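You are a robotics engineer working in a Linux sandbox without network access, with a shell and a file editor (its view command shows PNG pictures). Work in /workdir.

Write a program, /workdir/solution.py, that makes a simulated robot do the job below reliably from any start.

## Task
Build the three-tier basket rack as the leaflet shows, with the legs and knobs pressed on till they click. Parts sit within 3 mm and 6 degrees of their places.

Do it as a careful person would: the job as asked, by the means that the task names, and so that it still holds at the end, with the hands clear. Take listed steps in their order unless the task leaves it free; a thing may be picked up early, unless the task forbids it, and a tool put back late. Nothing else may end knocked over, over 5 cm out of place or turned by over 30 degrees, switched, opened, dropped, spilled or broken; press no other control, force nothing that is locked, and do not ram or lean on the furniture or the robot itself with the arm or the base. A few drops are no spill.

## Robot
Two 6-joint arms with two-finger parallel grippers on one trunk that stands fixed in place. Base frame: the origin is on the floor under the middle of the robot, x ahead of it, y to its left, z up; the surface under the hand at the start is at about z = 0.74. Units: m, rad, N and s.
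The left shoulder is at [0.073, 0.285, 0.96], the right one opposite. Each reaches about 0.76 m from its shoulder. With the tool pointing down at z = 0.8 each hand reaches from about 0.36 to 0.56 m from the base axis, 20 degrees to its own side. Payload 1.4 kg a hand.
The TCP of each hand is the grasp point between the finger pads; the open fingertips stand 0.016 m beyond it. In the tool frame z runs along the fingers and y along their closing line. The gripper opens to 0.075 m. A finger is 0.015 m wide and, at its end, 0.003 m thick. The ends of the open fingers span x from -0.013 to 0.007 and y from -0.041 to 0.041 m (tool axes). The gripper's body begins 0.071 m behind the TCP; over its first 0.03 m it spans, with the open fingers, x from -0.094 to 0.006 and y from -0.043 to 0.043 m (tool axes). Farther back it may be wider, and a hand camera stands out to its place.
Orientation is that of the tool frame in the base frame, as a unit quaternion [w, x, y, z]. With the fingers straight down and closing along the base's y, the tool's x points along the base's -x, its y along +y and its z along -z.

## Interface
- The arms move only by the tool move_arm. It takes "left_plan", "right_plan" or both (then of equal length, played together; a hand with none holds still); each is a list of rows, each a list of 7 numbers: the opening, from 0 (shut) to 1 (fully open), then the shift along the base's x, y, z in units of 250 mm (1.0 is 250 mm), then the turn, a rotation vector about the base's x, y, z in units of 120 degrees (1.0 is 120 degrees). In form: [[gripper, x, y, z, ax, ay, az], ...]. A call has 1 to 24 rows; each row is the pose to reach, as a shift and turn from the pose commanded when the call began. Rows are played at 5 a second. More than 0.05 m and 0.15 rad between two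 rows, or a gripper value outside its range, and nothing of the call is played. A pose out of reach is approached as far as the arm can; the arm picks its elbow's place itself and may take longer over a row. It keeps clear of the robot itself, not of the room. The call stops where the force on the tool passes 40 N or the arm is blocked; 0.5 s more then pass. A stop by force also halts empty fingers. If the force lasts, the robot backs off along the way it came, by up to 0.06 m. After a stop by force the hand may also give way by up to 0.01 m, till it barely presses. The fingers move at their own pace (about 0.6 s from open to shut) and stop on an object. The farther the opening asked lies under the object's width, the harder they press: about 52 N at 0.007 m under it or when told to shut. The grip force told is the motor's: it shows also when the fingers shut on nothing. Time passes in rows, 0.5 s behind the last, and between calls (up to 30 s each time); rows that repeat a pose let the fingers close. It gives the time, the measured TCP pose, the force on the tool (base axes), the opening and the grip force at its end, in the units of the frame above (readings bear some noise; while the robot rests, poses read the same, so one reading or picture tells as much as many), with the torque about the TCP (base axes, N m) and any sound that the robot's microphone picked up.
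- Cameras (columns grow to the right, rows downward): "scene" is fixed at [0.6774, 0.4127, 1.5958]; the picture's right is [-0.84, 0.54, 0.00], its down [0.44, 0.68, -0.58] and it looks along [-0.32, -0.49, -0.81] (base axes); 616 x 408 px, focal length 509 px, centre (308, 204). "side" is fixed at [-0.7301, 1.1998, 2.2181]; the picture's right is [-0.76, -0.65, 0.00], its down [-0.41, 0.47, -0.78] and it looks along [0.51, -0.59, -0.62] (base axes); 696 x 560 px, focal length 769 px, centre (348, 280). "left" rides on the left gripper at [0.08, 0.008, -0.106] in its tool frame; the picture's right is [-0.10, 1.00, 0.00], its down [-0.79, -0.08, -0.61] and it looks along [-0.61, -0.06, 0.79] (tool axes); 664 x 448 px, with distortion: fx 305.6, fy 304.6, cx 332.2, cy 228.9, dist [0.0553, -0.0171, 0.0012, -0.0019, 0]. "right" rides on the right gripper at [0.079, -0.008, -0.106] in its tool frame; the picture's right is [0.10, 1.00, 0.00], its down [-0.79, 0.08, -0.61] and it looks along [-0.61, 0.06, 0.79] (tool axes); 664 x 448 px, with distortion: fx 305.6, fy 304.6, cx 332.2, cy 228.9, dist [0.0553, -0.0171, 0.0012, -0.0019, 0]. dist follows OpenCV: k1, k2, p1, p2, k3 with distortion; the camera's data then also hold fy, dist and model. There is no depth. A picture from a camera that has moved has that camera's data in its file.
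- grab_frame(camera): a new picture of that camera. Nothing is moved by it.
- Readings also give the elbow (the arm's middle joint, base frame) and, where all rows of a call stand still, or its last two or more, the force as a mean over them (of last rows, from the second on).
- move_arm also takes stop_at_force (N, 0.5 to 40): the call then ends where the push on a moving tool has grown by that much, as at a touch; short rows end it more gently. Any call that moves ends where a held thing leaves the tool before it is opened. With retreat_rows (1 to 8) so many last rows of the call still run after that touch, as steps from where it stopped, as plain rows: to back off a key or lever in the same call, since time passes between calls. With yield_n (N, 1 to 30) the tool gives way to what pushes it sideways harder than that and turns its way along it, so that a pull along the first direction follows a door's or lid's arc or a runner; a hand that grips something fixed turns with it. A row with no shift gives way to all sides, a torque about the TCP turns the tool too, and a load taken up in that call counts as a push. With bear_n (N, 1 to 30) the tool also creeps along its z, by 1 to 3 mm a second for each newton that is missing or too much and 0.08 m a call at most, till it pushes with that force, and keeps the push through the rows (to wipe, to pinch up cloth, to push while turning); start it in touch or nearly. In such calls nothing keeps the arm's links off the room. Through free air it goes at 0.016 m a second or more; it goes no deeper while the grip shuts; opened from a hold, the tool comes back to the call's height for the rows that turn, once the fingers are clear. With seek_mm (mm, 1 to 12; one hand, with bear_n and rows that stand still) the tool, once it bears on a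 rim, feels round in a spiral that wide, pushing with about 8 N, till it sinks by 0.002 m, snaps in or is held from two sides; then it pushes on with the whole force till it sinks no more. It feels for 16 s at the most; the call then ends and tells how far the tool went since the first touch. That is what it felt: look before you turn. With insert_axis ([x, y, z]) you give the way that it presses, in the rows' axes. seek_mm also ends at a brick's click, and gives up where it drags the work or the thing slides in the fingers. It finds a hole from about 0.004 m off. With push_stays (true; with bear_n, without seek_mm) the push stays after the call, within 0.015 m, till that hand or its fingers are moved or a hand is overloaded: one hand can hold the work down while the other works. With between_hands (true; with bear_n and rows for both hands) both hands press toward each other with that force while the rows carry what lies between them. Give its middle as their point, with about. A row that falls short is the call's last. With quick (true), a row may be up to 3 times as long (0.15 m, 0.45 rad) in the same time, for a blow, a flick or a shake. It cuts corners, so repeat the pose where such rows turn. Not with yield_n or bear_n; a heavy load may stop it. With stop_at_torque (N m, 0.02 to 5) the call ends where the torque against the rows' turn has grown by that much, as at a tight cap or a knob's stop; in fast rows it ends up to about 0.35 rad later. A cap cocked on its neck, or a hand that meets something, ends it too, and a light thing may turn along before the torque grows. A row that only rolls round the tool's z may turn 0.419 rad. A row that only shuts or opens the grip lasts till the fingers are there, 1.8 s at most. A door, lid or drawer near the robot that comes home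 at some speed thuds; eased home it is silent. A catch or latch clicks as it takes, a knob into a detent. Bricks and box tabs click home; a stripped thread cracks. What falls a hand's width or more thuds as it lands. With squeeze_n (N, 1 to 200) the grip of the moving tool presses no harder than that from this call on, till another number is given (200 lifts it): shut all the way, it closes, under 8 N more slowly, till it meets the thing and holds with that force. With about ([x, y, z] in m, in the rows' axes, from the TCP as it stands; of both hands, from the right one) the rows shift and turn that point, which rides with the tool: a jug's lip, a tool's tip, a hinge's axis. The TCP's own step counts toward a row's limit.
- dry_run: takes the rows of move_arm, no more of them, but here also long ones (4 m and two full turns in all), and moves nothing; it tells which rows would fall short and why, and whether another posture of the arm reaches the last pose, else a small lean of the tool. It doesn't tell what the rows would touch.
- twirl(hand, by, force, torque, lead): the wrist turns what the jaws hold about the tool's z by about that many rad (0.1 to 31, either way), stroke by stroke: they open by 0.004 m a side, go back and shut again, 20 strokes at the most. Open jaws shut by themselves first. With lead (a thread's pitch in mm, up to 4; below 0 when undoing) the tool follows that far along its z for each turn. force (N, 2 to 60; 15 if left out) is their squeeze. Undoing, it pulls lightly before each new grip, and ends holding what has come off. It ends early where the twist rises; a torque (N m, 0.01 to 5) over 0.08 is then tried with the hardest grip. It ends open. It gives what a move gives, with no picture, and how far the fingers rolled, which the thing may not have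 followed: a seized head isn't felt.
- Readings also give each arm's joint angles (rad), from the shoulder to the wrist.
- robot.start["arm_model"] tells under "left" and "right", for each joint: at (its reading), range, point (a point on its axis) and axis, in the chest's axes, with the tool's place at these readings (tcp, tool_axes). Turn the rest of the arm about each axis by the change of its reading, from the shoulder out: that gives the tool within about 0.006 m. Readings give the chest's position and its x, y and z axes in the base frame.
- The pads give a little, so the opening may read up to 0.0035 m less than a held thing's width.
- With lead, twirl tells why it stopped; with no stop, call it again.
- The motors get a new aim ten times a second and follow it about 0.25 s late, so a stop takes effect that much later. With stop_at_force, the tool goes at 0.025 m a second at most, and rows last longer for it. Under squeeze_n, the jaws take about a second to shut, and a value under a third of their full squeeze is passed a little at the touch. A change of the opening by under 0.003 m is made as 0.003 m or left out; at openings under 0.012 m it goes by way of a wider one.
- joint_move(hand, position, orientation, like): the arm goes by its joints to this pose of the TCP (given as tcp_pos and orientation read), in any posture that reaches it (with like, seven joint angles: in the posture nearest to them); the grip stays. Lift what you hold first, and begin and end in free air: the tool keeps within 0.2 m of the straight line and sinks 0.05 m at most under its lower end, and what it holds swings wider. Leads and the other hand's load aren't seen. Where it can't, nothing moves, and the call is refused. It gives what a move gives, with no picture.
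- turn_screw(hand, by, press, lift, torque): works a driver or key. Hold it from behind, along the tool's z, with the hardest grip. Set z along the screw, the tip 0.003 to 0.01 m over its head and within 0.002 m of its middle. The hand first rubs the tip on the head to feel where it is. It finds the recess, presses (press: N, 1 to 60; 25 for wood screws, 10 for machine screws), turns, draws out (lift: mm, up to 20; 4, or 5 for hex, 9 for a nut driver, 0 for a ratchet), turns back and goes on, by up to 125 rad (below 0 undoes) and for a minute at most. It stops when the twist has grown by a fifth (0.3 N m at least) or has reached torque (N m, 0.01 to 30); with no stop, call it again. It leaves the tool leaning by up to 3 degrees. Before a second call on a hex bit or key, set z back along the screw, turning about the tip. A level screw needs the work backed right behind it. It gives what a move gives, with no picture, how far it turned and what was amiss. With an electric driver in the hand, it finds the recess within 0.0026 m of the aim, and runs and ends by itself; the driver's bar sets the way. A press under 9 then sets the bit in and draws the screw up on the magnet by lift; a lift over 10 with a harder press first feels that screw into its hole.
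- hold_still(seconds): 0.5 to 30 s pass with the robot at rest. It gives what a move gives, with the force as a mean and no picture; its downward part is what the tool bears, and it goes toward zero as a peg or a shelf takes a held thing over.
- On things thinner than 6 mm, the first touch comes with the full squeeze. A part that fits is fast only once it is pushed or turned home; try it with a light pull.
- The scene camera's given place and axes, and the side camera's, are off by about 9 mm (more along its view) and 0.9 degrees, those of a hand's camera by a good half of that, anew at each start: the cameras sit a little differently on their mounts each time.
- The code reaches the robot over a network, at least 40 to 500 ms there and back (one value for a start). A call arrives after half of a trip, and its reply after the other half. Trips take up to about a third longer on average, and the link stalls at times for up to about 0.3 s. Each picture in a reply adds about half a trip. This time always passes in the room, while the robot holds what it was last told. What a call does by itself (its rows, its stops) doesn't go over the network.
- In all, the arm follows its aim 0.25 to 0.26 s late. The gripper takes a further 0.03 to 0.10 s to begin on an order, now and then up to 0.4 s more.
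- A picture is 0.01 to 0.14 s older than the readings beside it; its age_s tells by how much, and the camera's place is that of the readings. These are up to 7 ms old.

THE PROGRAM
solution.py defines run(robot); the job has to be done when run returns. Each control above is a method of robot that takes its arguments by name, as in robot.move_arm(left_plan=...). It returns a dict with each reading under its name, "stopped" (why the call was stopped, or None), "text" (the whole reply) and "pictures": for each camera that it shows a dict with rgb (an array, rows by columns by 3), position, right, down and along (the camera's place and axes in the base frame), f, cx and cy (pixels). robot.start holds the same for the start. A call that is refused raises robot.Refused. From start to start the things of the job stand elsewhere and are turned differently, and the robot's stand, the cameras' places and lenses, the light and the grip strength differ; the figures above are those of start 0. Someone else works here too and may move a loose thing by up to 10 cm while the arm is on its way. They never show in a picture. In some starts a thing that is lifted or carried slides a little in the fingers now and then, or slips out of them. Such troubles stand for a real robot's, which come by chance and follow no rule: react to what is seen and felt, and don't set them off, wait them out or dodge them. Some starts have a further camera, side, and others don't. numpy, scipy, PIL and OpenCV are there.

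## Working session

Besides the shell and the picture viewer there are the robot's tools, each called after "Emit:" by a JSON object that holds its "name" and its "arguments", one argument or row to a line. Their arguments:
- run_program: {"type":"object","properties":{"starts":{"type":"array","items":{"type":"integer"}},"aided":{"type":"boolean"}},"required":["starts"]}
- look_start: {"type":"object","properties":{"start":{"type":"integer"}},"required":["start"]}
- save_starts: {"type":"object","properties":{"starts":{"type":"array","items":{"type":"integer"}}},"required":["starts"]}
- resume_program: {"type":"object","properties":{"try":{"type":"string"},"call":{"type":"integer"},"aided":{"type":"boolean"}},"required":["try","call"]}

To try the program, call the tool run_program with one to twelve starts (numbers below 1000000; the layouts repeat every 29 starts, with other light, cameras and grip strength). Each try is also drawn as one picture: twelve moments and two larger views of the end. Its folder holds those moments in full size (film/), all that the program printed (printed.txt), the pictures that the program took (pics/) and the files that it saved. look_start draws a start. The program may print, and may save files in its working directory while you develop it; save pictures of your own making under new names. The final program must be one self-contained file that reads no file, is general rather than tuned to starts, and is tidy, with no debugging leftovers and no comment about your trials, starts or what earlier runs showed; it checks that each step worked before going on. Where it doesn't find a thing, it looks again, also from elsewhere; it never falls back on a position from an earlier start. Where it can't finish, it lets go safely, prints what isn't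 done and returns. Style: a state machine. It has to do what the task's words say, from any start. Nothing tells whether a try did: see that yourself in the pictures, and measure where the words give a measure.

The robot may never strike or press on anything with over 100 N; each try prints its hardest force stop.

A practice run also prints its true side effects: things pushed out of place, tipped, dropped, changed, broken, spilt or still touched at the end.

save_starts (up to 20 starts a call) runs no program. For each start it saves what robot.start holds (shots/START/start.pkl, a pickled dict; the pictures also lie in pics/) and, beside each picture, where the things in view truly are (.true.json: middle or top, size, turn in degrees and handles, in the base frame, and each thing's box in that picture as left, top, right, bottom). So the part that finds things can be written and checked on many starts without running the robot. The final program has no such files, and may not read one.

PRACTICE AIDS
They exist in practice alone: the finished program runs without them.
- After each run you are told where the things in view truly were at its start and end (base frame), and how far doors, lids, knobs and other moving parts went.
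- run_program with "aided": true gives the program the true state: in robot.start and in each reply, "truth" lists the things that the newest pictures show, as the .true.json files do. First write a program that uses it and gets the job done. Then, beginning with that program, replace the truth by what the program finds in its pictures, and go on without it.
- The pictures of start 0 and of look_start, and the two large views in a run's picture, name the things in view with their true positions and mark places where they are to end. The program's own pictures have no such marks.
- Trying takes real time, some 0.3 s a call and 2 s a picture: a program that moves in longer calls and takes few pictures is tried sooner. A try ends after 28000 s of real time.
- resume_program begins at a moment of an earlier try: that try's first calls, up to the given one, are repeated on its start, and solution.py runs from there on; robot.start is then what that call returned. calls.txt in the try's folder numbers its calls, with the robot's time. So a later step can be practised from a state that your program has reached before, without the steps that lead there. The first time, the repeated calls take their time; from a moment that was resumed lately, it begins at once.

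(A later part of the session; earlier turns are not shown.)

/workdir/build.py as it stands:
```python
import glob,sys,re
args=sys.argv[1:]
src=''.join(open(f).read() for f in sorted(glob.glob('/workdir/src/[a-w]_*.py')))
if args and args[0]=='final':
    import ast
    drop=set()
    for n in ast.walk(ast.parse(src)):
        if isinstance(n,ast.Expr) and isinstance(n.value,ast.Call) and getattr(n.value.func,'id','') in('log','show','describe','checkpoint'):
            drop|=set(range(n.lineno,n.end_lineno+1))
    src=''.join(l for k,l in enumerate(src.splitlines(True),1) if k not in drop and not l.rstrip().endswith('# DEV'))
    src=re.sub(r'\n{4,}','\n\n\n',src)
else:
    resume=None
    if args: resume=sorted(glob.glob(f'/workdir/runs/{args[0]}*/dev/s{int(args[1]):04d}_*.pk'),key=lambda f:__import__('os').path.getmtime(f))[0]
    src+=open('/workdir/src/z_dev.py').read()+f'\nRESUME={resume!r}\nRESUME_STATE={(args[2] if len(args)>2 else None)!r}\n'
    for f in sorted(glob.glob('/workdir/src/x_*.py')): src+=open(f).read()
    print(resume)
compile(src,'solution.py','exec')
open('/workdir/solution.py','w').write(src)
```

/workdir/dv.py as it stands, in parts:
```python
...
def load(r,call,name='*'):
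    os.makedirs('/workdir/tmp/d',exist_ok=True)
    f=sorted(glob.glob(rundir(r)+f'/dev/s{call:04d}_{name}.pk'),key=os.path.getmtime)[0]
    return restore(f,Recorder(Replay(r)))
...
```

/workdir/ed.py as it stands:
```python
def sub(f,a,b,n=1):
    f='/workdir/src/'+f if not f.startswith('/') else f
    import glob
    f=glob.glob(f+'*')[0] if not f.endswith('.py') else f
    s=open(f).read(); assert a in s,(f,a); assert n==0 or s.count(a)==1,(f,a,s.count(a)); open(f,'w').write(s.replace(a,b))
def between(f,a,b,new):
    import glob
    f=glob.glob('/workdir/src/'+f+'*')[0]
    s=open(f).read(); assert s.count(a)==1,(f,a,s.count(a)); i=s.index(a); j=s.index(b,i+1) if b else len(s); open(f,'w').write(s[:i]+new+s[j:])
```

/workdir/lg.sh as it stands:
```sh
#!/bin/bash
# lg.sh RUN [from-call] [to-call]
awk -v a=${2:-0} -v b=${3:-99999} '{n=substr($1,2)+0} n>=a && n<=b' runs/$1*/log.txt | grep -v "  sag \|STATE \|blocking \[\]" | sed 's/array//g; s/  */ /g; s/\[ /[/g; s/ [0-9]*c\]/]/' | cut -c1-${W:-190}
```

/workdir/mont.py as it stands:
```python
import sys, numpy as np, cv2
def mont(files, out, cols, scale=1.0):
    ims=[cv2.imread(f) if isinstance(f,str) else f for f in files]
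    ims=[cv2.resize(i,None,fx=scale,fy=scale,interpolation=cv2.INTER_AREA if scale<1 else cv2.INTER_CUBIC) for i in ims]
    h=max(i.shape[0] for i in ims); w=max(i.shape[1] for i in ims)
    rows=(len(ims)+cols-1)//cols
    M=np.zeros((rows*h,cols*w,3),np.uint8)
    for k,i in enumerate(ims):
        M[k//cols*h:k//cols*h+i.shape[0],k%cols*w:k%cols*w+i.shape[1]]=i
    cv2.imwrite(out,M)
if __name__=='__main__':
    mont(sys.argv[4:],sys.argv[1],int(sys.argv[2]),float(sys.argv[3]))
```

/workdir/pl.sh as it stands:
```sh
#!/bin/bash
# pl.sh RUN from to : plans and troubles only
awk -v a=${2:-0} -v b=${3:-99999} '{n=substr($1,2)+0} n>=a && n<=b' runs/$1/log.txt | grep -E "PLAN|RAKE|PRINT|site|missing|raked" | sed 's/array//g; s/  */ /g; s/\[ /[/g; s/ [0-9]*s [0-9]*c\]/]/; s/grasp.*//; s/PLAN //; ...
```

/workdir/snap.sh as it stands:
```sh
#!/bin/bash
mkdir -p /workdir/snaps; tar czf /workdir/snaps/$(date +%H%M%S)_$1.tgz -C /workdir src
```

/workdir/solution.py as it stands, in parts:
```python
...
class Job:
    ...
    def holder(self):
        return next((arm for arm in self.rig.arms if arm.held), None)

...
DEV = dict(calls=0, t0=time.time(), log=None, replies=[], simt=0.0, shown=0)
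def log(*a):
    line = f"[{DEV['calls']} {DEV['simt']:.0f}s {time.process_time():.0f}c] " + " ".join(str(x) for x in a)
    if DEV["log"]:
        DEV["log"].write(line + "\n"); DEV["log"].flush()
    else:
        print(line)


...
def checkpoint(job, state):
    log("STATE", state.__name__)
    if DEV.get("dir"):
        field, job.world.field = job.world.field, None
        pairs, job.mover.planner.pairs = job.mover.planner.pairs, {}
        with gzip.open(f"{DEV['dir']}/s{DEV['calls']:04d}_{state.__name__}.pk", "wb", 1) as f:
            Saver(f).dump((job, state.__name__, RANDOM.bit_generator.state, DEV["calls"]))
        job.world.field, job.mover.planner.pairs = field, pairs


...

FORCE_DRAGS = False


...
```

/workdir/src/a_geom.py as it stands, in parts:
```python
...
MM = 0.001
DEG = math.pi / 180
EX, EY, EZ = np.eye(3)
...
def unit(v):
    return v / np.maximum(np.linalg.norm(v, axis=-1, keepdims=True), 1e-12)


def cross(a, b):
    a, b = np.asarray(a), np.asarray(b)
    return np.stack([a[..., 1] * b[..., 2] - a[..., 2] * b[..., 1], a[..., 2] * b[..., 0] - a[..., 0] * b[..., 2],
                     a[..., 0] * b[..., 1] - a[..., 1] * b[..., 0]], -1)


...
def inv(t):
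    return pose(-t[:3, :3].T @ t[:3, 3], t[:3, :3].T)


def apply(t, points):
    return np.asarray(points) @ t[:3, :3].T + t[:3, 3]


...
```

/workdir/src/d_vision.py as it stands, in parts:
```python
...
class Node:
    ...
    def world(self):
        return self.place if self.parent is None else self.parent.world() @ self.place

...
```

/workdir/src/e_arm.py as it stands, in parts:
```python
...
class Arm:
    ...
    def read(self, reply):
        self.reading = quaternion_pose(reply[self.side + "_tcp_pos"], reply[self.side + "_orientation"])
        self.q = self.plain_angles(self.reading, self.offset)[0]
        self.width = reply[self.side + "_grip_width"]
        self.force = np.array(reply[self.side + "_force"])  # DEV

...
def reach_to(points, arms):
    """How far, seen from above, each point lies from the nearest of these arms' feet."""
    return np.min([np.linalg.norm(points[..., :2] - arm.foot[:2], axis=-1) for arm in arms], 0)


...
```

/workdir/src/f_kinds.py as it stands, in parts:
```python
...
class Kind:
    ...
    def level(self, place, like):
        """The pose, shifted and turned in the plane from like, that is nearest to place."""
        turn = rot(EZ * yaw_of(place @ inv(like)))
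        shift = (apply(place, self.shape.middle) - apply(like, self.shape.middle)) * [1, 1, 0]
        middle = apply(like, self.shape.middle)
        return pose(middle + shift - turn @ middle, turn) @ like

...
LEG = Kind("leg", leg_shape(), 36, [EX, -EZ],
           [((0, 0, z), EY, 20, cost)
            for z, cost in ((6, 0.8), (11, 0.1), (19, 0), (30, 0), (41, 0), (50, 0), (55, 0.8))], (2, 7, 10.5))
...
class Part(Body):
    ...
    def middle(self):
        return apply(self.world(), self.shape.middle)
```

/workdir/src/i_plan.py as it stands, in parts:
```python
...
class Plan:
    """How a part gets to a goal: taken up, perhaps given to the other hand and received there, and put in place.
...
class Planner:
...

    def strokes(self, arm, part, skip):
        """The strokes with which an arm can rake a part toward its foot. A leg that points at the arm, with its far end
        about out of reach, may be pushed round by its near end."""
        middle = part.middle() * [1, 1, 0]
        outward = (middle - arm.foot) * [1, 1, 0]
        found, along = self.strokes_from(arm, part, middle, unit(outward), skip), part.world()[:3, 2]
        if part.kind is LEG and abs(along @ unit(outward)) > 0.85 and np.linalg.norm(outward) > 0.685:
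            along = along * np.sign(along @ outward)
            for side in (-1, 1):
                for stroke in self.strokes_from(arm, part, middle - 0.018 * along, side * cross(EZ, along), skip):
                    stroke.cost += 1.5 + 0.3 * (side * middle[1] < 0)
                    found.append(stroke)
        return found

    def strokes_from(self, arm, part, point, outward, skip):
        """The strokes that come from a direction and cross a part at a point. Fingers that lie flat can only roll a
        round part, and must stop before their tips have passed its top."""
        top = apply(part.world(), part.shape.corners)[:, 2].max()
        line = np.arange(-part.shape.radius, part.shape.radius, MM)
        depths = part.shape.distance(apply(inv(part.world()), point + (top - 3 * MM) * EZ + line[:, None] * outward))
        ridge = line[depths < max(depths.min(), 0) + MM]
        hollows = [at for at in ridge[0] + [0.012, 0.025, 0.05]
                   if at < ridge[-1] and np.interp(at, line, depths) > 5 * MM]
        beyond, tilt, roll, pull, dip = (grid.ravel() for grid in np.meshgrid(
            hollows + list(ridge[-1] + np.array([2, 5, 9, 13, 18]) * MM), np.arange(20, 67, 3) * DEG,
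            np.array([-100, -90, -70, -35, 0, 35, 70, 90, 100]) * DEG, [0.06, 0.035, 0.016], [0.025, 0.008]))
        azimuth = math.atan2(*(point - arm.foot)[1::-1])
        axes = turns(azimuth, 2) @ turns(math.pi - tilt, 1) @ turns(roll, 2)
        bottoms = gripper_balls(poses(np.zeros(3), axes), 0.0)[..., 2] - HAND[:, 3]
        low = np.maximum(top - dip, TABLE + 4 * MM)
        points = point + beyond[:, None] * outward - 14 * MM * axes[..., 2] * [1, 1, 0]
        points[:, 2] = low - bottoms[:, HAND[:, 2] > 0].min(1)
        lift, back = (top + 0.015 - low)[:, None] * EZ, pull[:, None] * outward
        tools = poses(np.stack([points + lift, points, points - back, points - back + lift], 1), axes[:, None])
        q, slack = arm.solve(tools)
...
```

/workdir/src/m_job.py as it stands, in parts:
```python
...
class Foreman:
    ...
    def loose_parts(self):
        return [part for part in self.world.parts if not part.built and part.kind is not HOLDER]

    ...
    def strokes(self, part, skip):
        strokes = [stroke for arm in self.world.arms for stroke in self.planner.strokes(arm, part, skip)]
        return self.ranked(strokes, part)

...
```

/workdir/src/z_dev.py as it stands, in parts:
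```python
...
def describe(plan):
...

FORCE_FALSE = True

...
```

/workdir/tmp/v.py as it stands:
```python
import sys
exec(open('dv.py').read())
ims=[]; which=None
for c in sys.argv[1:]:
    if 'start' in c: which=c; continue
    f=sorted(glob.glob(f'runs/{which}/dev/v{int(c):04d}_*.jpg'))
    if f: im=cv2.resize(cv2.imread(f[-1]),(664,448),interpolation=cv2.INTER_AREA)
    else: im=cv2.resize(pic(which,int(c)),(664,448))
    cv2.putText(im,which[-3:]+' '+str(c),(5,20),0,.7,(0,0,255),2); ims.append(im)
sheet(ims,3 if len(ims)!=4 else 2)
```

```bash
cd /workdir; ./snap.sh before_press >/dev/null; cat ed.py; cat > tmp/e.py <<'E'
from ed import *
sub('i_',"""            along = along * np.sign(along @ outward)
""","""            along = along * np.sign(along @ outward)
            found += self.strokes_from(arm, part, middle, along, skip, [-0.012, -0.005, 0.002])
""")
sub('i_',"def strokes_from(self, arm, part, point, outward, skip):","def strokes_from(self, arm, part, point, outward, skip, starts=None):")
sub('i_',"            hollows + list(ridge[-1] + np.array([2, 5, 9, 13, 18]) * MM), np.arange(20, 67, 3) * DEG,","            starts or hollows + list(ridge[-1] + np.array([2, 5, 9, 13, 18]) * MM), np.arange(20, 67, 3) * DEG,")
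sub('z_',"FORCE_FALSE = True","FORCE_FALSE = False")
E
PYTHONPATH=. python3 tmp/e.py; cat > tmp/q.py <<'E'
exec(open('dv.py').read())
for r,c in (('037_start226',56),('037_start226',96),('037_start226',147),('037_start226',239),('037_start226',312),('037_start226',320)):
    job,state=load(r,c,'decide')
    leg=[p for p in job.world.parts if p.kind is LEG and p.middle()[1]>0 and p.middle()[0]>.7][0]
    F=job.foreman
    for skip in ([leg],F.loose_parts()):
        s=F.strokes(leg,skip)
        if s: describe(Plan(s[0]))
        else: print(c,'none')
E
python3 tmp/q.py
```

```text
def sub(f,a,b,n=1):
    f='/workdir/src/'+f if not f.startswith('/') else f
    import glob
    f=glob.glob(f+'*')[0] if not f.endswith('.py') else f
    s=open(f).read(); assert a in s,(f,a); assert n==0 or s.count(a)==1,(f,a,s.count(a)); open(f,'w').write(s.replace(a,b))
def between(f,a,b,new):
    import glob
    f=glob.glob('/workdir/src/'+f+'*')[0]
    s=open(f).read(); assert s.count(a)==1,(f,a,s.count(a)); i=s.index(a); j=s.index(b,i+1) if b else len(s); open(f,'w').write(s[:i]+new+s[j:])
[56 0s 1c] PLAN RAKE leg [728.  72.] l c5.3 at[708. 105. 757.] tilt47 roll68 pull60 beyond32
[56 0s 1c] PLAN RAKE leg [728.  72.] l c3.8 at[721.  74. 756.] tilt47 roll96 pull60 beyond2
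[96 0s 1c] PLAN RAKE leg [728.  72.] l c3.8 at[720.  75. 756.] tilt47 roll96 pull60 beyond2
[96 0s 2c] PLAN RAKE leg [728.  72.] l c3.8 at[720.  75. 756.] tilt47 roll-98 pull60 beyond2
[147 0s 2c] PLAN RAKE leg [726.  10.] l c4.1 at[717.  14. 754.] tilt56 roll-88 pull60 beyond2
[147 0s 2c] PLAN RAKE leg [726.  10.] l c4.0 at[718.  14. 755.] tilt53 roll96 pull60 beyond2
[239 0s 2c] PLAN RAKE leg [739.  28.] l c9.3 at[706.   9. 764.] tilt53 roll-70 pull35 beyond32
[239 0s 2c] PLAN RAKE leg [739.  28.] l c4.1 at[723.  33. 755.] tilt53 roll96 pull60 beyond5
[312 0s 2c] PLAN RAKE leg [735.  29.] l c4.1 at[726.  33. 754.] tilt56 roll87 pull60 beyond2
[312 0s 3c] PLAN RAKE leg [735.  29.] l c4.1 at[726.  32. 755.] tilt53 roll-98 pull60 beyond2
320 none
320 none
```

```bash
cd /workdir; cat > tmp/e.py <<'E'
from ed import *
sub('z_','''    log("STATE", state.__name__)
''','''    log("STATE", state.__name__)
    if STOP_AT and DEV["calls"] > STOP_AT and state.__name__ == "decide" and not job.holder() and DEV.get("dir"):
        raise SystemExit
''')
sub('z_',"FORCE_DRAGS = False","FORCE_DRAGS = False\nSTOP_AT = 175")
E
PYTHONPATH=. python3 tmp/e.py; python3 build.py; grep -n "^STOP_AT\|^FORCE_" solution.py
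```

```text
None
3398:FORCE_DRAGS = False
3399:STOP_AT = 175
3422:FORCE_DIVIDER = False
3444:FORCE_FALSE = False
```

Emit:
{"name": "run_program", "arguments": {
  "starts": [255,284,313,342,371,400]
}}

```text
start 255: the program ran to its end; ended at 494 s after 176 calls; force stops 0; side effects: none; picture: runs/038_start255/film.png
truly, at the start (base frame, m): rack basket middle [0.559, -0.059, 0.767], turned 178.0 degrees; basket divider middle [0.414, -0.41, 0.771], turned -90.0 degrees; rack basket middle [0.576, 0.244, 0.767], turned 174.0 degrees; basket divider middle [0.45, -0.41, 0.771], turned -90.0 degrees; rack basket middle [0.617, -0.369, 0.767], turned 107.0 degrees; basket divider middle [0.486, -0.41, 0.771], turned -90.0 degrees; cutlery cup middle [0.413, 0.167, 0.762], turned 150.0 degrees; cutlery cup middle [0.392, -0.015, 0.762], turned 106.0 degrees; rack leg middle [0.348, 0.109, 0.75], turned 91.0 degrees; rack leg middle [0.719, 0.084, 0.75], turned 165.0 degrees; rack leg middle [0.624, 0.073, 0.75], turned -127.0 degrees; rack leg middle [0.42, 0.334, 0.75], turned 56.0 degrees; rack leg middle [0.539, 0.071, 0.75], turned 2.0 degrees; rack leg middle [0.742, -0.064, 0.75], turned -101.0 degrees; rack leg middle [0.562, -0.164, 0.75], turned -79.0 degrees; rack leg middle [0.438, 0.071, 0.75], turned -20.0 degrees
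truly, at the end (base frame, m): rack basket middle [0.559, -0.059, 0.767], turned 178.0 degrees; basket divider middle [0.414, -0.41, 0.771], turned -90.0 degrees; rack basket middle [0.576, 0.244, 0.767], turned 174.0 degrees; basket divider middle [0.45, -0.41, 0.771], turned -90.0 degrees; rack basket middle [0.639, -0.36, 0.767], turned 177.0 degrees; basket divider middle [0.486, -0.41, 0.771], turned -90.0 degrees; cutlery cup middle [0.413, 0.167, 0.762], turned 150.0 degrees; cutlery cup middle [0.392, -0.015, 0.762], turned 106.0 degrees; rack leg middle [0.348, 0.109, 0.75], turned 91.0 degrees; rack leg middle [0.683, 0.012, 0.75], turned -111.0 degrees; rack leg middle [0.384, 0.257, 0.75], turned 19.0 degrees; rack leg middle [0.42, 0.334, 0.75], turned 56.0 degrees; rack leg middle [0.494, 0.122, 0.75], turned -31.0 degrees; rack leg middle [0.742, -0.064, 0.75], turned -101.0 degrees; rack leg middle [0.562, -0.164, 0.75], turned -79.0 degrees; rack leg middle [0.438, 0.071, 0.75], turned -20.0 degrees
there is no room to rake the leg nearer
there is no room to rake the knob nearer
calls 176 sim 493.5 cpu 87 real 541

start 284: the program ran to its end; ended at 496 s after 182 calls; force stops 0; side effects: none; picture: runs/038_start284/film.png
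truly, at the start (base frame, m): rack basket middle [0.559, -0.059, 0.767], turned 178.0 degrees; basket divider middle [0.414, -0.41, 0.771], turned -90.0 degrees; rack basket middle [0.576, 0.244, 0.767], turned 174.0 degrees; basket divider middle [0.45, -0.41, 0.771], turned -90.0 degrees; rack basket middle [0.617, -0.369, 0.767], turned 107.0 degrees; basket divider middle [0.486, -0.41, 0.771], turned -90.0 degrees; cutlery cup middle [0.413, 0.167, 0.762], turned 150.0 degrees; cutlery cup middle [0.392, -0.015, 0.762], turned 106.0 degrees; rack leg middle [0.348, 0.109, 0.75], turned 91.0 degrees; rack leg middle [0.719, 0.084, 0.75], turned 165.0 degrees; rack leg middle [0.624, 0.073, 0.75], turned -127.0 degrees; rack leg middle [0.42, 0.334, 0.75], turned 56.0 degrees; rack leg middle [0.539, 0.071, 0.75], turned 2.0 degrees; rack leg middle [0.742, -0.064, 0.75], turned -101.0 degrees; rack leg middle [0.562, -0.164, 0.75], turned -79.0 degrees; rack leg middle [0.438, 0.071, 0.75], turned -20.0 degrees
truly, at the end (base frame, m): rack basket middle [0.559, -0.059, 0.767], turned 178.0 degrees; basket divider middle [0.414, -0.41, 0.771], turned -90.0 degrees; rack basket middle [0.576, 0.244, 0.767], turned 174.0 degrees; basket divider middle [0.45, -0.41, 0.771], turned -90.0 degrees; rack basket middle [0.644, -0.359, 0.767], turned -176.0 degrees; basket divider middle [0.486, -0.41, 0.771], turned -90.0 degrees; cutlery cup middle [0.413, 0.167, 0.762], turned 150.0 degrees; cutlery cup middle [0.392, -0.015, 0.762], turned 106.0 degrees; rack leg middle [0.348, 0.109, 0.75], turned 91.0 degrees; rack leg middle [0.692, 0.085, 0.75], turned -101.0 degrees; rack leg middle [0.432, 0.249, 0.75], turned 164.0 degrees; rack leg middle [0.42, 0.334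, 0.75], turned 56.0 degrees; rack leg middle [0.495, 0.393, 0.75], turned 179.0 degrees; rack leg middle [0.742, -0.064, 0.75], turned -101.0 degrees; rack leg middle [0.562, -0.164, 0.75], turned -79.0 degrees; rack leg middle [0.437, -0.233, 0.75], turned 63.0 degrees
calls 182 sim 495.0 cpu 71 real 568

start 313: the program ran to its end; ended at 429 s after 182 calls; force stops 0; side effects: none; picture: runs/038_start313/film.png
truly, at the start (base frame, m): rack basket middle [0.559, -0.059, 0.767], turned 178.0 degrees; basket divider middle [0.414, -0.41, 0.771], turned -90.0 degrees; rack basket middle [0.576, 0.244, 0.767], turned 174.0 degrees; basket divider middle [0.45, -0.41, 0.771], turned -90.0 degrees; rack basket middle [0.617, -0.369, 0.767], turned 107.0 degrees; basket divider middle [0.486, -0.41, 0.771], turned -90.0 degrees; cutlery cup middle [0.413, 0.167, 0.762], turned 150.0 degrees; cutlery cup middle [0.392, -0.015, 0.762], turned 106.0 degrees; rack leg middle [0.348, 0.109, 0.75], turned 91.0 degrees; rack leg middle [0.719, 0.084, 0.75], turned 165.0 degrees; rack leg middle [0.624, 0.073, 0.75], turned -127.0 degrees; rack leg middle [0.42, 0.334, 0.75], turned 56.0 degrees; rack leg middle [0.539, 0.071, 0.75], turned 2.0 degrees; rack leg middle [0.742, -0.064, 0.75], turned -101.0 degrees; rack leg middle [0.562, -0.164, 0.75], turned -79.0 degrees; rack leg middle [0.438, 0.071, 0.75], turned -20.0 degrees
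truly, at the end (base frame, m): rack basket middle [0.559, -0.059, 0.767], turned 178.0 degrees; basket divider middle [0.414, -0.41, 0.771], turned -90.0 degrees; rack basket middle [0.576, 0.244, 0.767], turned 174.0 degrees; basket divider middle [0.45, -0.41, 0.771], turned -90.0 degrees; rack basket middle [0.63, -0.395, 0.767], turned -170.0 degrees; basket divider middle [0.486, -0.41, 0.771], turned -90.0 degrees; cutlery cup middle [0.413, 0.167, 0.762], turned 150.0 degrees; cutlery cup middle [0.392, -0.015, 0.762], turned 106.0 degrees; rack leg middle [0.348, 0.109, 0.75], turned 91.0 degrees; rack leg middle [0.697, 0.124, 0.75], turned 29.0 degrees; rack leg middle [0.587, 0.096, 0.75], turned 138.0 degrees; rack leg middle [0.42, 0.334, 0.75], turned 56.0 degrees; rack leg middle [0.528, 0.122, 0.75], turned -80.0 degrees; rack leg middle [0.742, -0.064, 0.75], turned -101.0 degrees; rack leg middle [0.562, -0.164, 0.75], turned -79.0 degrees; rack leg middle [0.438, 0.071, 0.75], turned -20.0 degrees
calls 182 sim 429.0 cpu 75 real 513

start 342: the program ran to its end; ended at 486 s after 178 calls; force stops 0; side effects: none; picture: runs/038_start342/film.png
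truly, at the start (base frame, m): rack basket middle [0.559, -0.059, 0.767], turned 178.0 degrees; basket divider middle [0.414, -0.41, 0.771], turned -90.0 degrees; rack basket middle [0.576, 0.244, 0.767], turned 174.0 degrees; basket divider middle [0.45, -0.41, 0.771], turned -90.0 degrees; rack basket middle [0.617, -0.369, 0.767], turned 107.0 degrees; basket divider middle [0.486, -0.41, 0.771], turned -90.0 degrees; cutlery cup middle [0.413, 0.167, 0.762], turned 150.0 degrees; cutlery cup middle [0.392, -0.015, 0.762], turned 106.0 degrees; rack leg middle [0.348, 0.109, 0.75], turned 91.0 degrees; rack leg middle [0.719, 0.084, 0.75], turned 165.0 degrees; rack leg middle [0.624, 0.073, 0.75], turned -127.0 degrees; rack leg middle [0.42, 0.334, 0.75], turned 56.0 degrees; rack leg middle [0.539, 0.071, 0.75], turned 2.0 degrees; rack leg middle [0.742, -0.064, 0.75], turned -101.0 degrees; rack leg middle [0.562, -0.164, 0.75], turned -79.0 degrees; rack leg middle [0.438, 0.071, 0.75], turned -20.0 degrees
truly, at the end (base frame, m): rack basket middle [0.559, -0.059, 0.767], turned 178.0 degrees; basket divider middle [0.414, -0.41, 0.771], turned -90.0 degrees; rack basket middle [0.576, 0.244, 0.767], turned 174.0 degrees; basket divider middle [0.45, -0.41, 0.771], turned -90.0 degrees; rack basket middle [0.629, -0.381, 0.767], turned 94.0 degrees; basket divider middle [0.486, -0.41, 0.771], turned -90.0 degrees; cutlery cup middle [0.413, 0.167, 0.762], turned 150.0 degrees; cutlery cup middle [0.392, -0.015, 0.762], turned 106.0 degrees; rack leg middle [0.348, 0.109, 0.75], turned 91.0 degrees; rack leg middle [0.7, 0.089, 0.75], turned 80.0 degrees; rack leg middle [0.591, 0.425, 0.75], turned 175.0 degrees; rack leg middle [0.42, 0.334,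 0.75], turned 56.0 degrees; rack leg middle [0.535, 0.409, 0.75], turned -167.0 degrees; rack leg middle [0.742, -0.064, 0.75], turned -101.0 degrees; rack leg middle [0.562, -0.164, 0.75], turned -79.0 degrees; rack leg middle [0.438, 0.071, 0.75], turned -20.0 degrees
calls 178 sim 485.6 cpu 72 real 529

start 371: the program ran to its end; ended at 433 s after 176 calls; force stops 0; side effects: none; picture: runs/038_start371/film.png
truly, at the start (base frame, m): rack basket middle [0.559, -0.059, 0.767], turned 178.0 degrees; basket divider middle [0.414, -0.41, 0.771], turned -90.0 degrees; rack basket middle [0.576, 0.244, 0.767], turned 174.0 degrees; basket divider middle [0.45, -0.41, 0.771], turned -90.0 degrees; rack basket middle [0.617, -0.369, 0.767], turned 107.0 degrees; basket divider middle [0.486, -0.41, 0.771], turned -90.0 degrees; cutlery cup middle [0.413, 0.167, 0.762], turned 150.0 degrees; cutlery cup middle [0.392, -0.015, 0.762], turned 106.0 degrees; rack leg middle [0.348, 0.109, 0.75], turned 91.0 degrees; rack leg middle [0.719, 0.084, 0.75], turned 165.0 degrees; rack leg middle [0.624, 0.073, 0.75], turned -127.0 degrees; rack leg middle [0.42, 0.334, 0.75], turned 56.0 degrees; rack leg middle [0.539, 0.071, 0.75], turned 2.0 degrees; rack leg middle [0.742, -0.064, 0.75], turned -101.0 degrees; rack leg middle [0.562, -0.164, 0.75], turned -79.0 degrees; rack leg middle [0.438, 0.071, 0.75], turned -20.0 degrees
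truly, at the end (base frame, m): rack basket middle [0.454, -0.005, 0.767], turned -99.0 degrees; basket divider middle [0.414, -0.41, 0.771], turned -90.0 degrees; rack basket middle [0.576, 0.244, 0.767], turned 174.0 degrees; basket divider middle [0.45, -0.41, 0.771], turned -90.0 degrees; rack basket middle [0.602, -0.425, 0.767], turned 108.0 degrees; basket divider middle [0.486, -0.41, 0.771], turned -90.0 degrees; cutlery cup middle [0.413, 0.167, 0.762], turned 150.0 degrees; rack leg middle [0.348, 0.109, 0.75], turned 91.0 degrees; rack leg middle [0.725, 0.177, 0.75], turned 77.0 degrees; rack leg middle [0.401, 0.397, 0.75], turned -29.0 degrees; rack leg middle [0.42, 0.334, 0.75], turned 56.0 degrees; rack leg middle [0.742, -0.064, 0.75], turned -101.0 degrees; rack leg middle [0.562, -0.164, 0.75], turned -79.0 degrees; rack leg middle [0.471, -0.263, 0.75], turned -59.0 degrees; corner knob middle [0.372, -0.427, 0.752], turned 50.0 degrees; corner knob middle [0.354, -0.156, 0.752], turned 101.0 degrees
the basket can't be made out where it was
calls 176 sim 432.5 cpu 76 real 528

start 400: the program ran to its end; ended at 498 s after 177 calls; force stops 0; side effects: none; picture: runs/038_start400/film.png
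truly, at the start (base frame, m): rack basket middle [0.559, -0.059, 0.767], turned 178.0 degrees; basket divider middle [0.414, -0.41, 0.771], turned -90.0 degrees; rack basket middle [0.576, 0.244, 0.767], turned 174.0 degrees; basket divider middle [0.45, -0.41, 0.771], turned -90.0 degrees; rack basket middle [0.617, -0.369, 0.767], turned 107.0 degrees; basket divider middle [0.486, -0.41, 0.771], turned -90.0 degrees; cutlery cup middle [0.413, 0.167, 0.762], turned 150.0 degrees; cutlery cup middle [0.392, -0.015, 0.762], turned 106.0 degrees; rack leg middle [0.348, 0.109, 0.75], turned 91.0 degrees; rack leg middle [0.719, 0.084, 0.75], turned 165.0 degrees; rack leg middle [0.624, 0.073, 0.75], turned -127.0 degrees; rack leg middle [0.42, 0.334, 0.75], turned 56.0 degrees; rack leg middle [0.539, 0.071, 0.75], turned 2.0 degrees; rack leg middle [0.742, -0.064, 0.75], turned -101.0 degrees; rack leg middle [0.562, -0.164, 0.75], turned -79.0 degrees; rack leg middle [0.438, 0.071, 0.75], turned -20.0 degrees
truly, at the end (base frame, m): rack basket middle [0.613, -0.039, 0.767], turned 179.0 degrees; basket divider middle [0.414, -0.41, 0.771], turned -90.0 degrees; rack basket middle [0.576, 0.244, 0.767], turned 174.0 degrees; basket divider middle [0.45, -0.41, 0.771], turned -90.0 degrees; rack basket middle [0.607, -0.379, 0.767], turned 95.0 degrees; basket divider middle [0.486, -0.41, 0.771], turned -90.0 degrees; cutlery cup middle [0.413, 0.167, 0.762], turned 150.0 degrees; cutlery cup middle [0.392, -0.015, 0.762], turned 106.0 degrees; rack leg middle [0.348, 0.109, 0.75], turned 91.0 degrees; rack leg middle [0.676, 0.132, 0.75], turned -89.0 degrees; rack leg middle [0.383, 0.23, 0.75], turned -29.0 degrees; rack leg middle [0.42, 0.334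, 0.75], turned 56.0 degrees; rack leg middle [0.503, 0.411, 0.75], turned 4.0 degrees; rack leg middle [0.742, -0.064, 0.75], turned -101.0 degrees; rack leg middle [0.562, -0.164, 0.75], turned -79.0 degrees; rack leg middle [0.427, -0.237, 0.75], turned -117.0 degrees
there is no room to rake the knob nearer
calls 177 sim 497.5 cpu 65 real 553
```

```bash
cd /workdir; for r in 255 284 313 342 371 400; do echo == $r; ./pl.sh 038_start$r 0 420 | grep -A1 -E "RAKE leg \[(6[6-9]|7)" | grep -v "^--" | cut -c1-110; done
```

```text
== 255
[81] RAKE leg [731 75] l c3.8 at[724 78 756] tilt47 roll96 pull60 beyond2
[88] raked [0.41 -0.51 0.09 -0.12 -0.24 -0.3 ] [5.3 -2.1 -1.8]
[93] RAKE leg [720 83] l c4.2 at[712 85 757] tilt47 roll66 pull60 beyond2
[98] raked [0.16 2.09 -0.12 0.47 -0.29 0.34] [7 -3 -2.9]
[108] RAKE leg [698 0] l c4.9 at[721 -11 761] tilt62 roll-89 pull60 beyond38
[111] PRINT there is no room to rake the leg nearer
[154] RAKE leg [705 0] l c4.1 at[691 5 757] tilt44 roll-98 pull60 beyond5
[160] raked [3.1 -0.51 4.84 -0.61 -1.1 -0.07] [6.2 -1.7 -4 ]
== 284
[79] RAKE leg [725 73] l c3.8 at[718 75 757] tilt44 roll96 pull60 beyond2
[83] raked [-1.49 -0.25 -0.93 -0.02 0.16 -0.21] [3.3 -0.5 -2.1]
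[85] RAKE leg [717 80] l c4.2 at[709 83 757] tilt47 roll66 pull60 beyond2
[89] raked [0.05 1.99 0.29 0.39 -0.41 0.16] [6.1 -1.4 -2.4]
[94] RAKE leg [710 55] l c4.4 at[697 59 757] tilt41 roll96 pull60 beyond5
[99] raked [0.59 0 0.41 0 -0.01 -0.11] [7.3 -2.7 -3 ]
[101] RAKE leg [708 55] l c5.2 at[688 60 757] tilt38 roll95 pull60 beyond12
[105] raked [-0.5 -0.2 1.32 -0.09 -0.23 0.01] [7.3 -2.3 -3.4]
[110] RAKE leg [709 67] l c5.3 at[738 57 762] tilt56 roll87 pull60 beyond42
[115] raked [-0.57 -0.5 0.35 -0.1 -0.26 -0.13] [6.2 -3.1 -2.1]
[160] RAKE leg [702 70] l c7.3 at[728 61 763] tilt53 roll96 pull35 beyond38
[167] raked [-0.54 0.19 -0.48 -0.17 -0.06 0.1 ] [9 -3.5 -5.1]
== 313
[64] RAKE leg [729 72] l c3.8 at[722 74 756] tilt47 roll95 pull60 beyond2
[68] raked [-1.36 0.51 -0.82 0.01 -0.05 -0.07] [6.9 -2.5 -3.8]
[75] RAKE leg [722 80] l c4.9 at[708 84 757] tilt44 roll65 pull35 beyond5
[81] raked [8.34 -2.19 15.57 -0.89 -2.88 0.19] [8.5 -3.3 -2.6]
[86] RAKE leg [719 83] l c5.4 at[700 116 756] tilt38 roll87 pull60 beyond32
[91] raked [9.78 -3.46 18.27 -1.07 -3.28 0.03] [9.6 -3.3 -1.8]
[97] RAKE leg [717 84] l c5.7 at[697 90 757] tilt38 roll95 pull35 beyond12
[102] raked [11.44 -2.94 17.45 -1.13 -4.19 -0.04] [4.9 -0.7 -1.2]
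[109] RAKE leg [710 84] l c6.0 at[677 66 757] tilt41 roll63 pull60 beyond32
[116] raked [-0.68 -0.26 -0.14 -0.01 -0.24 0.14] [6.2 -3.3 -2.4]
[147] RAKE leg [736 109] l c5.4 at[739 109 755] tilt50 roll86 pull35 beyond13
[153] raked [3.62 -0.26 5.77 -0.16 -1.08 0.14] [6.4 -1.7 -2.4]
[161] RAKE leg [721 116] l c7.1 at[730 114 762] tilt53 roll86 pull16 beyond20
[167] raked [1.63 -0.79 6.59 -0.17 -1.09 0.01] [6 -2.4 -3.2]
[174] RAKE leg [712 110] l c6.0 at[730 105 756] tilt50 roll66 pull60 beyond29
[180] raked [1.65 -0.8 1.85 -0.09 -0.6 -0.08] [5.2 -1.3 -2.8]
== 342
[75] RAKE leg [724 73] l c3.7 at[717 75 757] tilt44 roll96 pull60 beyond2
[80] raked [1.06 0.8 0.44 -0.11 -0.08 -0.14] [10.3 -3.7 -3.7]
[82] RAKE leg [727 105] l c3.9 at[719 108 757] tilt47 roll66 pull60 beyond2
[86] raked [-0.28 1.92 0.33 0.49 -0.34 0.22] [6.5 -1.7 -2.7]
[92] RAKE leg [723 86] l c4.8 at[709 90 757] tilt41 roll96 pull60 beyond5
[98] raked [0.29 -0.52 0.13 -0.16 -0.17 -0.2 ] [6.6 -3.5 -2.5]
[100] RAKE leg [720 100] l c4.7 at[699 105 758] tilt44 roll-34 pull35 beyond12
[106] raked [0.06 1.98 1.71 0.1 -0.22 0.15] [5.3 -2.3 -1.3]
[111] RAKE leg [711 75] l c5.6 at[691 80 758] tilt35 roll96 pull35 beyond12
[116] raked [5.84 -0.65 9.78 -0.21 -1.92 0.23] [5.8 -1.9 -1.5]
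[122] RAKE leg [709 76] l c5.7 at[678 57 757] tilt41 roll64 pull60 beyond32
[128] raked [2.49 0.14 6.05 -0.17 -1.01 0.34] [5.6 -2.6 -2.8]
== 371
[83] RAKE leg [727 73] l c3.8 at[720 75 756] tilt47 roll96 pull60 beyond2
[89] raked [-1.31 0.92 -0.68 -0.05 0.06 -0.06] [8.1 -2 -3.4]
[91] RAKE leg [718 79] l c4.2 at[710 81 757] tilt47 roll66 pull60 beyond2
[95] raked [0.28 0.29 1.64 0.26 -0.3 0.08] [5 -1.5 -1.7]
[100] RAKE leg [706 53] l c4.4 at[693 57 757] tilt38 roll96 pull60 beyond5
[106] raked [-0.57 -0.44 0.21 -0.27 0.02 -0.01] [10.7 -3.6 -3.7]
== 400
[87] RAKE leg [723 71] l c5.0 at[707 76 765] tilt53 roll-34 pull35 beyond5
[92] raked [2.39 -0.23 1.38 -0.42 -1.68 0.13] [0.8 -1 -1.7]
[97] RAKE leg [735 90] l c3.8 at[727 93 756] tilt47 roll96 pull60 beyond2
[102] raked [-0.23 0.41 -0.68 0.14 -0.21 -0.08] [5.5 -1.7 -3.2]
[104] RAKE leg [717 83] l c4.1 at[696 89 757] tilt41 roll66 pull60 beyond12
[108] raked [-0.22 1.33 0.72 0.2 -0.32 -0.14] [4.8 -1 -2.1]
[114] RAKE leg [708 60] l c4.3 at[701 62 757] tilt44 roll66 pull60 beyond2
[121] raked [0.42 0.39 0.74 0.01 -0.53 0.08] [7.1 -3 -1.7]
[127] RAKE leg [718 97] l c4.7 at[705 101 757] tilt38 roll96 pull60 beyond5
[132] raked [-0.55 1.53 -1.55 0.08 -0.01 -0.11] [5.9 -1.8 -2.9]
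[168] RAKE leg [709 116] l c4.5 at[751 104 754] tilt56 roll87 pull60 beyond54
[175] raked [6.46 -2.54 14.39 -0.83 -2.62 0.06] [3 -0.8 -0.9]
```

```bash
cd /workdir; cat > tmp/e.py <<'E'
from ed import *
between('i_',"    def strokes(self, arm, part, skip):","        azimuth = math.atan2(*(point - arm.foot)[1::-1])",'''    def strokes(self, arm, part, skip):
        """The strokes with which an arm can rake a part toward its foot. A leg that points at the arm, with its far end
        about out of reach, may be stroked along its back, or pushed round by its near end, which takes it farther."""
        middle = part.middle() * [1, 1, 0]
        outward, distance = unit((middle - arm.foot) * [1, 1, 0]), reach_to(middle, [arm])
        found, along = self.strokes_from(arm, part, middle, outward, skip), part.world()[:3, 2]
        if part.kind is LEG and abs(along @ outward) > 0.8 and distance > 0.685:
            along = along * np.sign(along @ outward)
            found += self.strokes_from(arm, part, middle, along, skip, on_top=True)
            for side in (-1, 1) if distance < 0.712 else ():
                for stroke in self.strokes_from(arm, part, middle - 0.018 * along, side * cross(EZ, along), skip):
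                    stroke.cost += 1.5 + 0.3 * (side * middle[1] < 0)
                    found.append(stroke)
        return found

    def strokes_from(self, arm, part, point, outward, skip, on_top=False):
        """The strokes that come from a direction and cross a part at a point. Fingers that lie flat can only roll a
        round part, and must stop before their tips have passed its top. On top of it, their ends must be level."""
        top = apply(part.world(), part.shape.corners)[:, 2].max()
        line = np.arange(-part.shape.radius, part.shape.radius, MM)
        depths = part.shape.distance(apply(inv(part.world()), point + (top - 3 * MM) * EZ + line[:, None] * outward))
        ridge = line[depths < max(depths.min(), 0) + MM]
        starts = [at for at in ridge[0] + [0.012, 0.025, 0.05] if at < ridge[-1] and np.interp(at, line, depths) > 5 * MM]
        starts, rolls = starts + list(ridge[-1] + np.array([2, 5, 9, 13, 18]) * MM), [0, 35, 70, 90, 100]
        if on_top:
            starts, rolls = [-0.012, 0, 0.012, 0.02], [90]
        beyond, tilt, roll, pull, dip = (grid.ravel() for grid in np.meshgrid(
            starts, np.arange(20, 67, 3) * DEG, np.unique(np.outer([-1, 1], rolls)) * DEG, [0.06, 0.035, 0.016],
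            [0.025, 0.008]))
''')
sub('i_',"""        starts = [at for at in ridge[0] + [0.012, 0.025, 0.05] if at < ridge[-1] and np.interp(at, line, depths) > 5 * MM]
        starts, rolls = starts + list(ridge[-1] + np.array([2, 5, 9, 13, 18]) * MM), [0, 35, 70, 90, 100]
""","""        hollows = [at for at in ridge[0] + [0.012, 0.025, 0.05]
                   if at < ridge[-1] and np.interp(at, line, depths) > 5 * MM]
        starts, rolls = hollows + list(ridge[-1] + np.array([2, 5, 9, 13, 18]) * MM), [0, 35, 70, 90, 100]
""")
sub('z_',"STOP_AT = 175","STOP_AT = 0")
E
PYTHONPATH=. python3 tmp/e.py; python3 tmp/q.py; W=200 ./lg.sh 037_start226 271 312;  W=200 ./lg.sh 037_start226 421 462
```

```text
[56 0s 1c] PLAN RAKE leg [728.  72.] l c5.3 at[708. 105. 757.] tilt47 roll68 pull60 beyond32
[56 0s 1c] PLAN RAKE leg [728.  72.] l c4.1 at[737.  70. 754.] tilt56 roll87 pull60 beyond20
[96 0s 1c] PLAN RAKE leg [728.  72.] l c4.1 at[729.  72. 755.] tilt50 roll86 pull60 beyond12
[96 0s 2c] PLAN RAKE leg [728.  72.] l c4.0 at[736.  70. 754.] tilt56 roll87 pull60 beyond20
[147 0s 2c] PLAN RAKE leg [726.  10.] l c4.5 at[715.  15. 754.] tilt56 roll-88 pull60 beyond0
[147 0s 2c] PLAN RAKE leg [726.  10.] r c4.4 at[727.   3. 753.] tilt59 roll-87 pull60 beyond12
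239 none
[239 0s 2c] PLAN RAKE leg [739.  28.] l c4.5 at[728.  33. 754.] tilt56 roll87 pull60 beyond0
[312 0s 2c] PLAN RAKE leg [735.  29.] l c4.5 at[724.  33. 754.] tilt56 roll87 pull60 beyond0
[312 0s 2c] PLAN RAKE leg [735.  29.] l c4.5 at[724.  33. 754.] tilt56 roll87 pull60 beyond0
[320 0s 2c] PLAN RAKE leg [757.  51.] l c5.6 at[739.  64. 762.] tilt56 roll87 pull35 beyond12
[320 0s 2c] PLAN RAKE leg [757.  51.] l c4.7 at[739.  64. 754.] tilt56 roll87 pull60 beyond12
[271 697s] focus cup shown 0.96 score 0.96 edges 0.94 [0.47 2.96 0. -0. -0. 0.46] [-0. -0. -3.97 0.41 0.2 0. ]
[271 697s] site [0.46 -0.08] 90.0
[271 697s] PLAN green basket r c0.5 at[476. -66. 772.] tilt9 -> spot r c0.5 at[457. 17. 772.] tilt9 grasp [93. 2. 32.] [0. -0.16 -0.99]
[274 709s] focus basket shown 0.62 score 0.95 edges 0.93 [-4.84 -1.37 0. -0. -0. -0.16] [0. 0. -2.59 0.07 0.06 0. ]
[274 709s] restance [-4.83 -1.11 0. -0. -0. -0.16]
[275 713s] at grasp [0.1 -1.47 -0.32 -0.19 0.19 -0.01]
[276 714s] closed 2.4 3.0
[278 716s] held basket shown 0.36 score 0.95 edges 0.93 [-0.8 -0.01 0.17 -0.22 -0.17 -0.42]
[281 722s] held basket shown 0.36 score 0.84 edges 0.80 [0. 0.03 0.05 0.62 -0.1 0.01]
[283 727s] laid [2.49 -6.09 10.73 -2.09 -1.36 0.01]
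[284 729s] PRINT something lies under the basket
[284 729s] aside basket inf
[284 729s] PLAN green basket r c0.0 at[457. 14. 790.] tilt10 -> spot r c1.2 at[455. 17. 772.] tilt9 grasp [92. 4. 32.] [0.01 -0.15 -0.99]
[286 733s] held basket shown 0.36 score 0.85 edges 0.81 [0. -0.09 0.21 -0.53 -0.43 -0.01]
[288 738s] laid [4.71 -2.39 9.46 -1.27 -1.56 0.58]
[289 740s] PRINT something lies under the basket
[289 740s] PLAN green basket r c0.0 at[456. 15. 786.] tilt10 -> spot r c2.2 at[455. 18. 772.] tilt8 grasp [93. 4. 32.] [-0. -0.14 -0.99]
[291 744s] held basket shown 0.36 score 0.84 edges 0.81 [0.08 0.06 -0.11 0.35 -0.36 0. ]
[293 748s] laid [2.22 -2.77 11.74 -1.12 -1.01 -0.01]
[294 750s] PRINT something lies under the basket
[294 750s] PLAN green basket r c0.0 at[455. 16. 788.] tilt9 -> pass r c0.1 at[450. 89. 832.] tilt47 l c0.2 at[576. 91. 968.] tilt48 -> spot l c0.4 at[457. 17. 772.] tilt9 grasp [93. 4. 32.] [0. -0.14 
[297 758s] held basket shown 0.38 score 0.95 edges 0.91 [0.88 -0.03 6.62 -0.64 -0.87 -0.06]
[299 764s] pass fit [2.02 0.59 -2.62 -0.16 -0.03 0.03] shown 0.72 score 0.86 edges 0.79
[300 767s] at grasp [0.07 1.36 -0.86 -0.01 -0.23 -0.08]
[301 769s] closed 2.4 3.0
[307 785s] held basket shown 0.46 score 0.83 edges 0.80 [1.06 0.03 -0.45 -0.19 0.2 0.34]
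[309 789s] laid [0.41 -1.78 0.89 -0.12 -0.1 -0.09]
[312 792s] focus basket shown 0.75 score 0.88 edges 0.85 [-1.13 -0.48 0. -0. -0. -0.26] [0. 0. -1. 0.36 0.14 0. ]
[312 792s] PLAN RAKE leg [735. 29.] l c5.7 at[703. 9. 756.] tilt50 roll95 pull60 beyond32
[421 1069s] rack shown 0.87 score 0.92 edges 0.89 [([-0.66, 0.59, -0. , -0. , 0. , 0.15]), ([0.17, -0.15, 0.85, 0.03, -0.06, -0. ])]
[421 1069s] CHECK divider shown 0.56 score 0.99 edges 0.98 [0.19 0.2 -0.12 -0.04 -0.3 -0.02]
[421 1069s] PLAN white leg r c1.4 at[588. -111. 757.] tilt36 -> SEAT r c2.7 at[514. -162. 839.] tilt54 grasp [7. 0. 57.] [-0.81 0. -0.59]
[424 1086s] focus leg shown 1.00 score 0.80 edges 0.92 [-0.45 4.06 0. 0. -0. -0.27] [0. 0. -1.25 -0.58 0.13 0. ]
[424 1086s] restance [-0.72 4.11 0. 0. -0. -0.27]
[425 1090s] at grasp [2.64 -0.89 2.03 0.28 -0.46 0.2 ]
[426 1091s] closed 18.5 20.0
[430 1100s] held leg shown 0.52 score 0.61 edges 0.94 [-0.07 -0.08 -2. -0.44 0.52 -0.63]
[430 1100s] rack shown 0.00 score 0.00 edges 0.00 [([0., 0., 0., 0., 0., 0.]), ([0., 0., 0., 0., 0., 0.])]
[431 1100s] rack shown 0.00 score 0.00 edges 0.00 [([0., 0., 0., 0., 0., 0.]), ([0., 0., 0., 0., 0., 0.])]
[431 1100s] PRINT the green basket isn't where it was
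[435 1109s] refound 0 0.928083594725937 [1.64 -1.17 0. 0. 0. 0.18]
[435 1109s] PLAN white leg r c0.0 at[290. -348. 1070.] tilt11 -> SEAT r c2.4 at[516. -163. 838.] tilt53 grasp [7. 0. 57.] [-0.8 -0.01 -0.6 ]
[438 1118s] held leg shown 0.52 score 0.56 edges 0.84 [0.21 -0.09 -0.4 0.1 0.05 0.07]
[438 1118s] rack shown 0.05 score 0.90 edges 0.88 [([-0.63, -0.4 , 0. , -0. , -0. , -0.22]), ([0.16, 0.1 , -0.09, 0.01, -0.01, -0.01])]
[440 1121s] held leg shown 0.52 score 0.58 edges 0.90 [0.12 0. -0.18 -0.03 0.06 -0.03]
[440 1121s] rack shown 0.00 score 0.00 edges 0.00 [([0., 0., 0., 0., 0., 0.]), ([0., 0., 0., 0., 0., 0.])]
[442 1124s] rack shown 0.00 score 0.00 edges 0.00 [([0., 0., 0., 0., 0., 0.]), ([0., 0., 0., 0., 0., 0.])]
[442 1124s] PRINT the green basket isn't where it was
[446 1132s] refound 0 0.9280835947259369 [0.77 0.49 0. 0. 0. 0.1 ]
[446 1132s] PLAN white leg r c0.0 at[290. -348. 1069.] tilt10 -> SEAT r c2.4 at[516. -163. 837.] tilt53 grasp [7. 0. 56.] [-0.8 -0.01 -0.6 ]
[449 1141s] held leg shown 0.51 score 0.60 edges 0.91 [-0.03 0.04 0.01 -0.16 -0.1 -0.19]
[449 1141s] rack shown 0.00 score 0.00 edges 0.00 [([0., 0., 0., 0., 0., 0.]), ([0., 0., 0., 0., 0., 0.])]
[450 1141s] rack shown 0.00 score 0.00 edges 0.00 [([0., 0., 0., 0., 0., 0.]), ([0., 0., 0., 0., 0., 0.])]
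[450 1141s] PRINT the green basket isn't where it was
[454 1150s] refound 0 0.928083594725937 [0.01 -0.01 0. 0. 0. 0. ]
[454 1150s] aside leg 10.350054084964377
[454 1150s] PLAN white leg r c0.0 at[291. -348. 1070.] tilt11 -> spot r c1.0 at[484. 115. 757.] tilt37 grasp [7. 0. 56.] [-0.8 -0.01 -0.6 ]
[457 1159s] held leg shown 0.52 score 0.87 edges 0.91 [-0.05 0.02 -0.1 0.24 0.13 0.34]
[459 1163s] laid [2.32 0.98 3.74 0.18 -0.5 -0.08]
[462 1166s] focus leg shown 1.00 score 0.80 edges 0.88 [1.48 2.75 0. 0. -0. -0.08] [0. 0. -1.84 -0.18 0.5 -0. ]
[462 1166s] PLAN white leg r c0.7 at[528. -190. 760.] tilt9 -> pass r c0.3 at[335. -93. 863.] tilt47 l c0.9 at[334. -57. 873.] tilt81 -> SEAT l c0.3 at[518. 12. 832.] tilt27 grasp [-11. 0. 15.] [0.99 
```

```bash
cd /workdir; python3 tmp/v.py 037_start226 430 438 281; grep -E "^\[(27[5-9]|28[0-9]|29[0-3]) " runs/037_start226/log.txt | grep sag | cut -c1-170; grep -c "isn't where it was" runs/03[3457]*/printed.txt | grep -v ":0"; grep -c "lies under" runs/03[3457]*/printed.txt | grep -v ":0"
```

```text
[280 722s 117c]   sag [-0.37  7.54 -0.32  4.7   7.36 -2.54] miss [-0.01 -1.93 -2.51]
[285 733s 118c]   sag [ 0.01  0.15 -6.34  2.47 10.21  2.55] miss [2.86 2.09 5.1 ]
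[290 744s 119c]   sag [ 0.64 -5.05  9.86 -7.61 10.31 -4.51] miss [-1.08 -0.78 -1.51]
runs/034_start178/printed.txt:1
runs/037_start226/printed.txt:3
runs/033_start181/printed.txt:1
runs/033_start185/printed.txt:1
runs/034_start173/printed.txt:3
runs/037_start226/printed.txt:4
```

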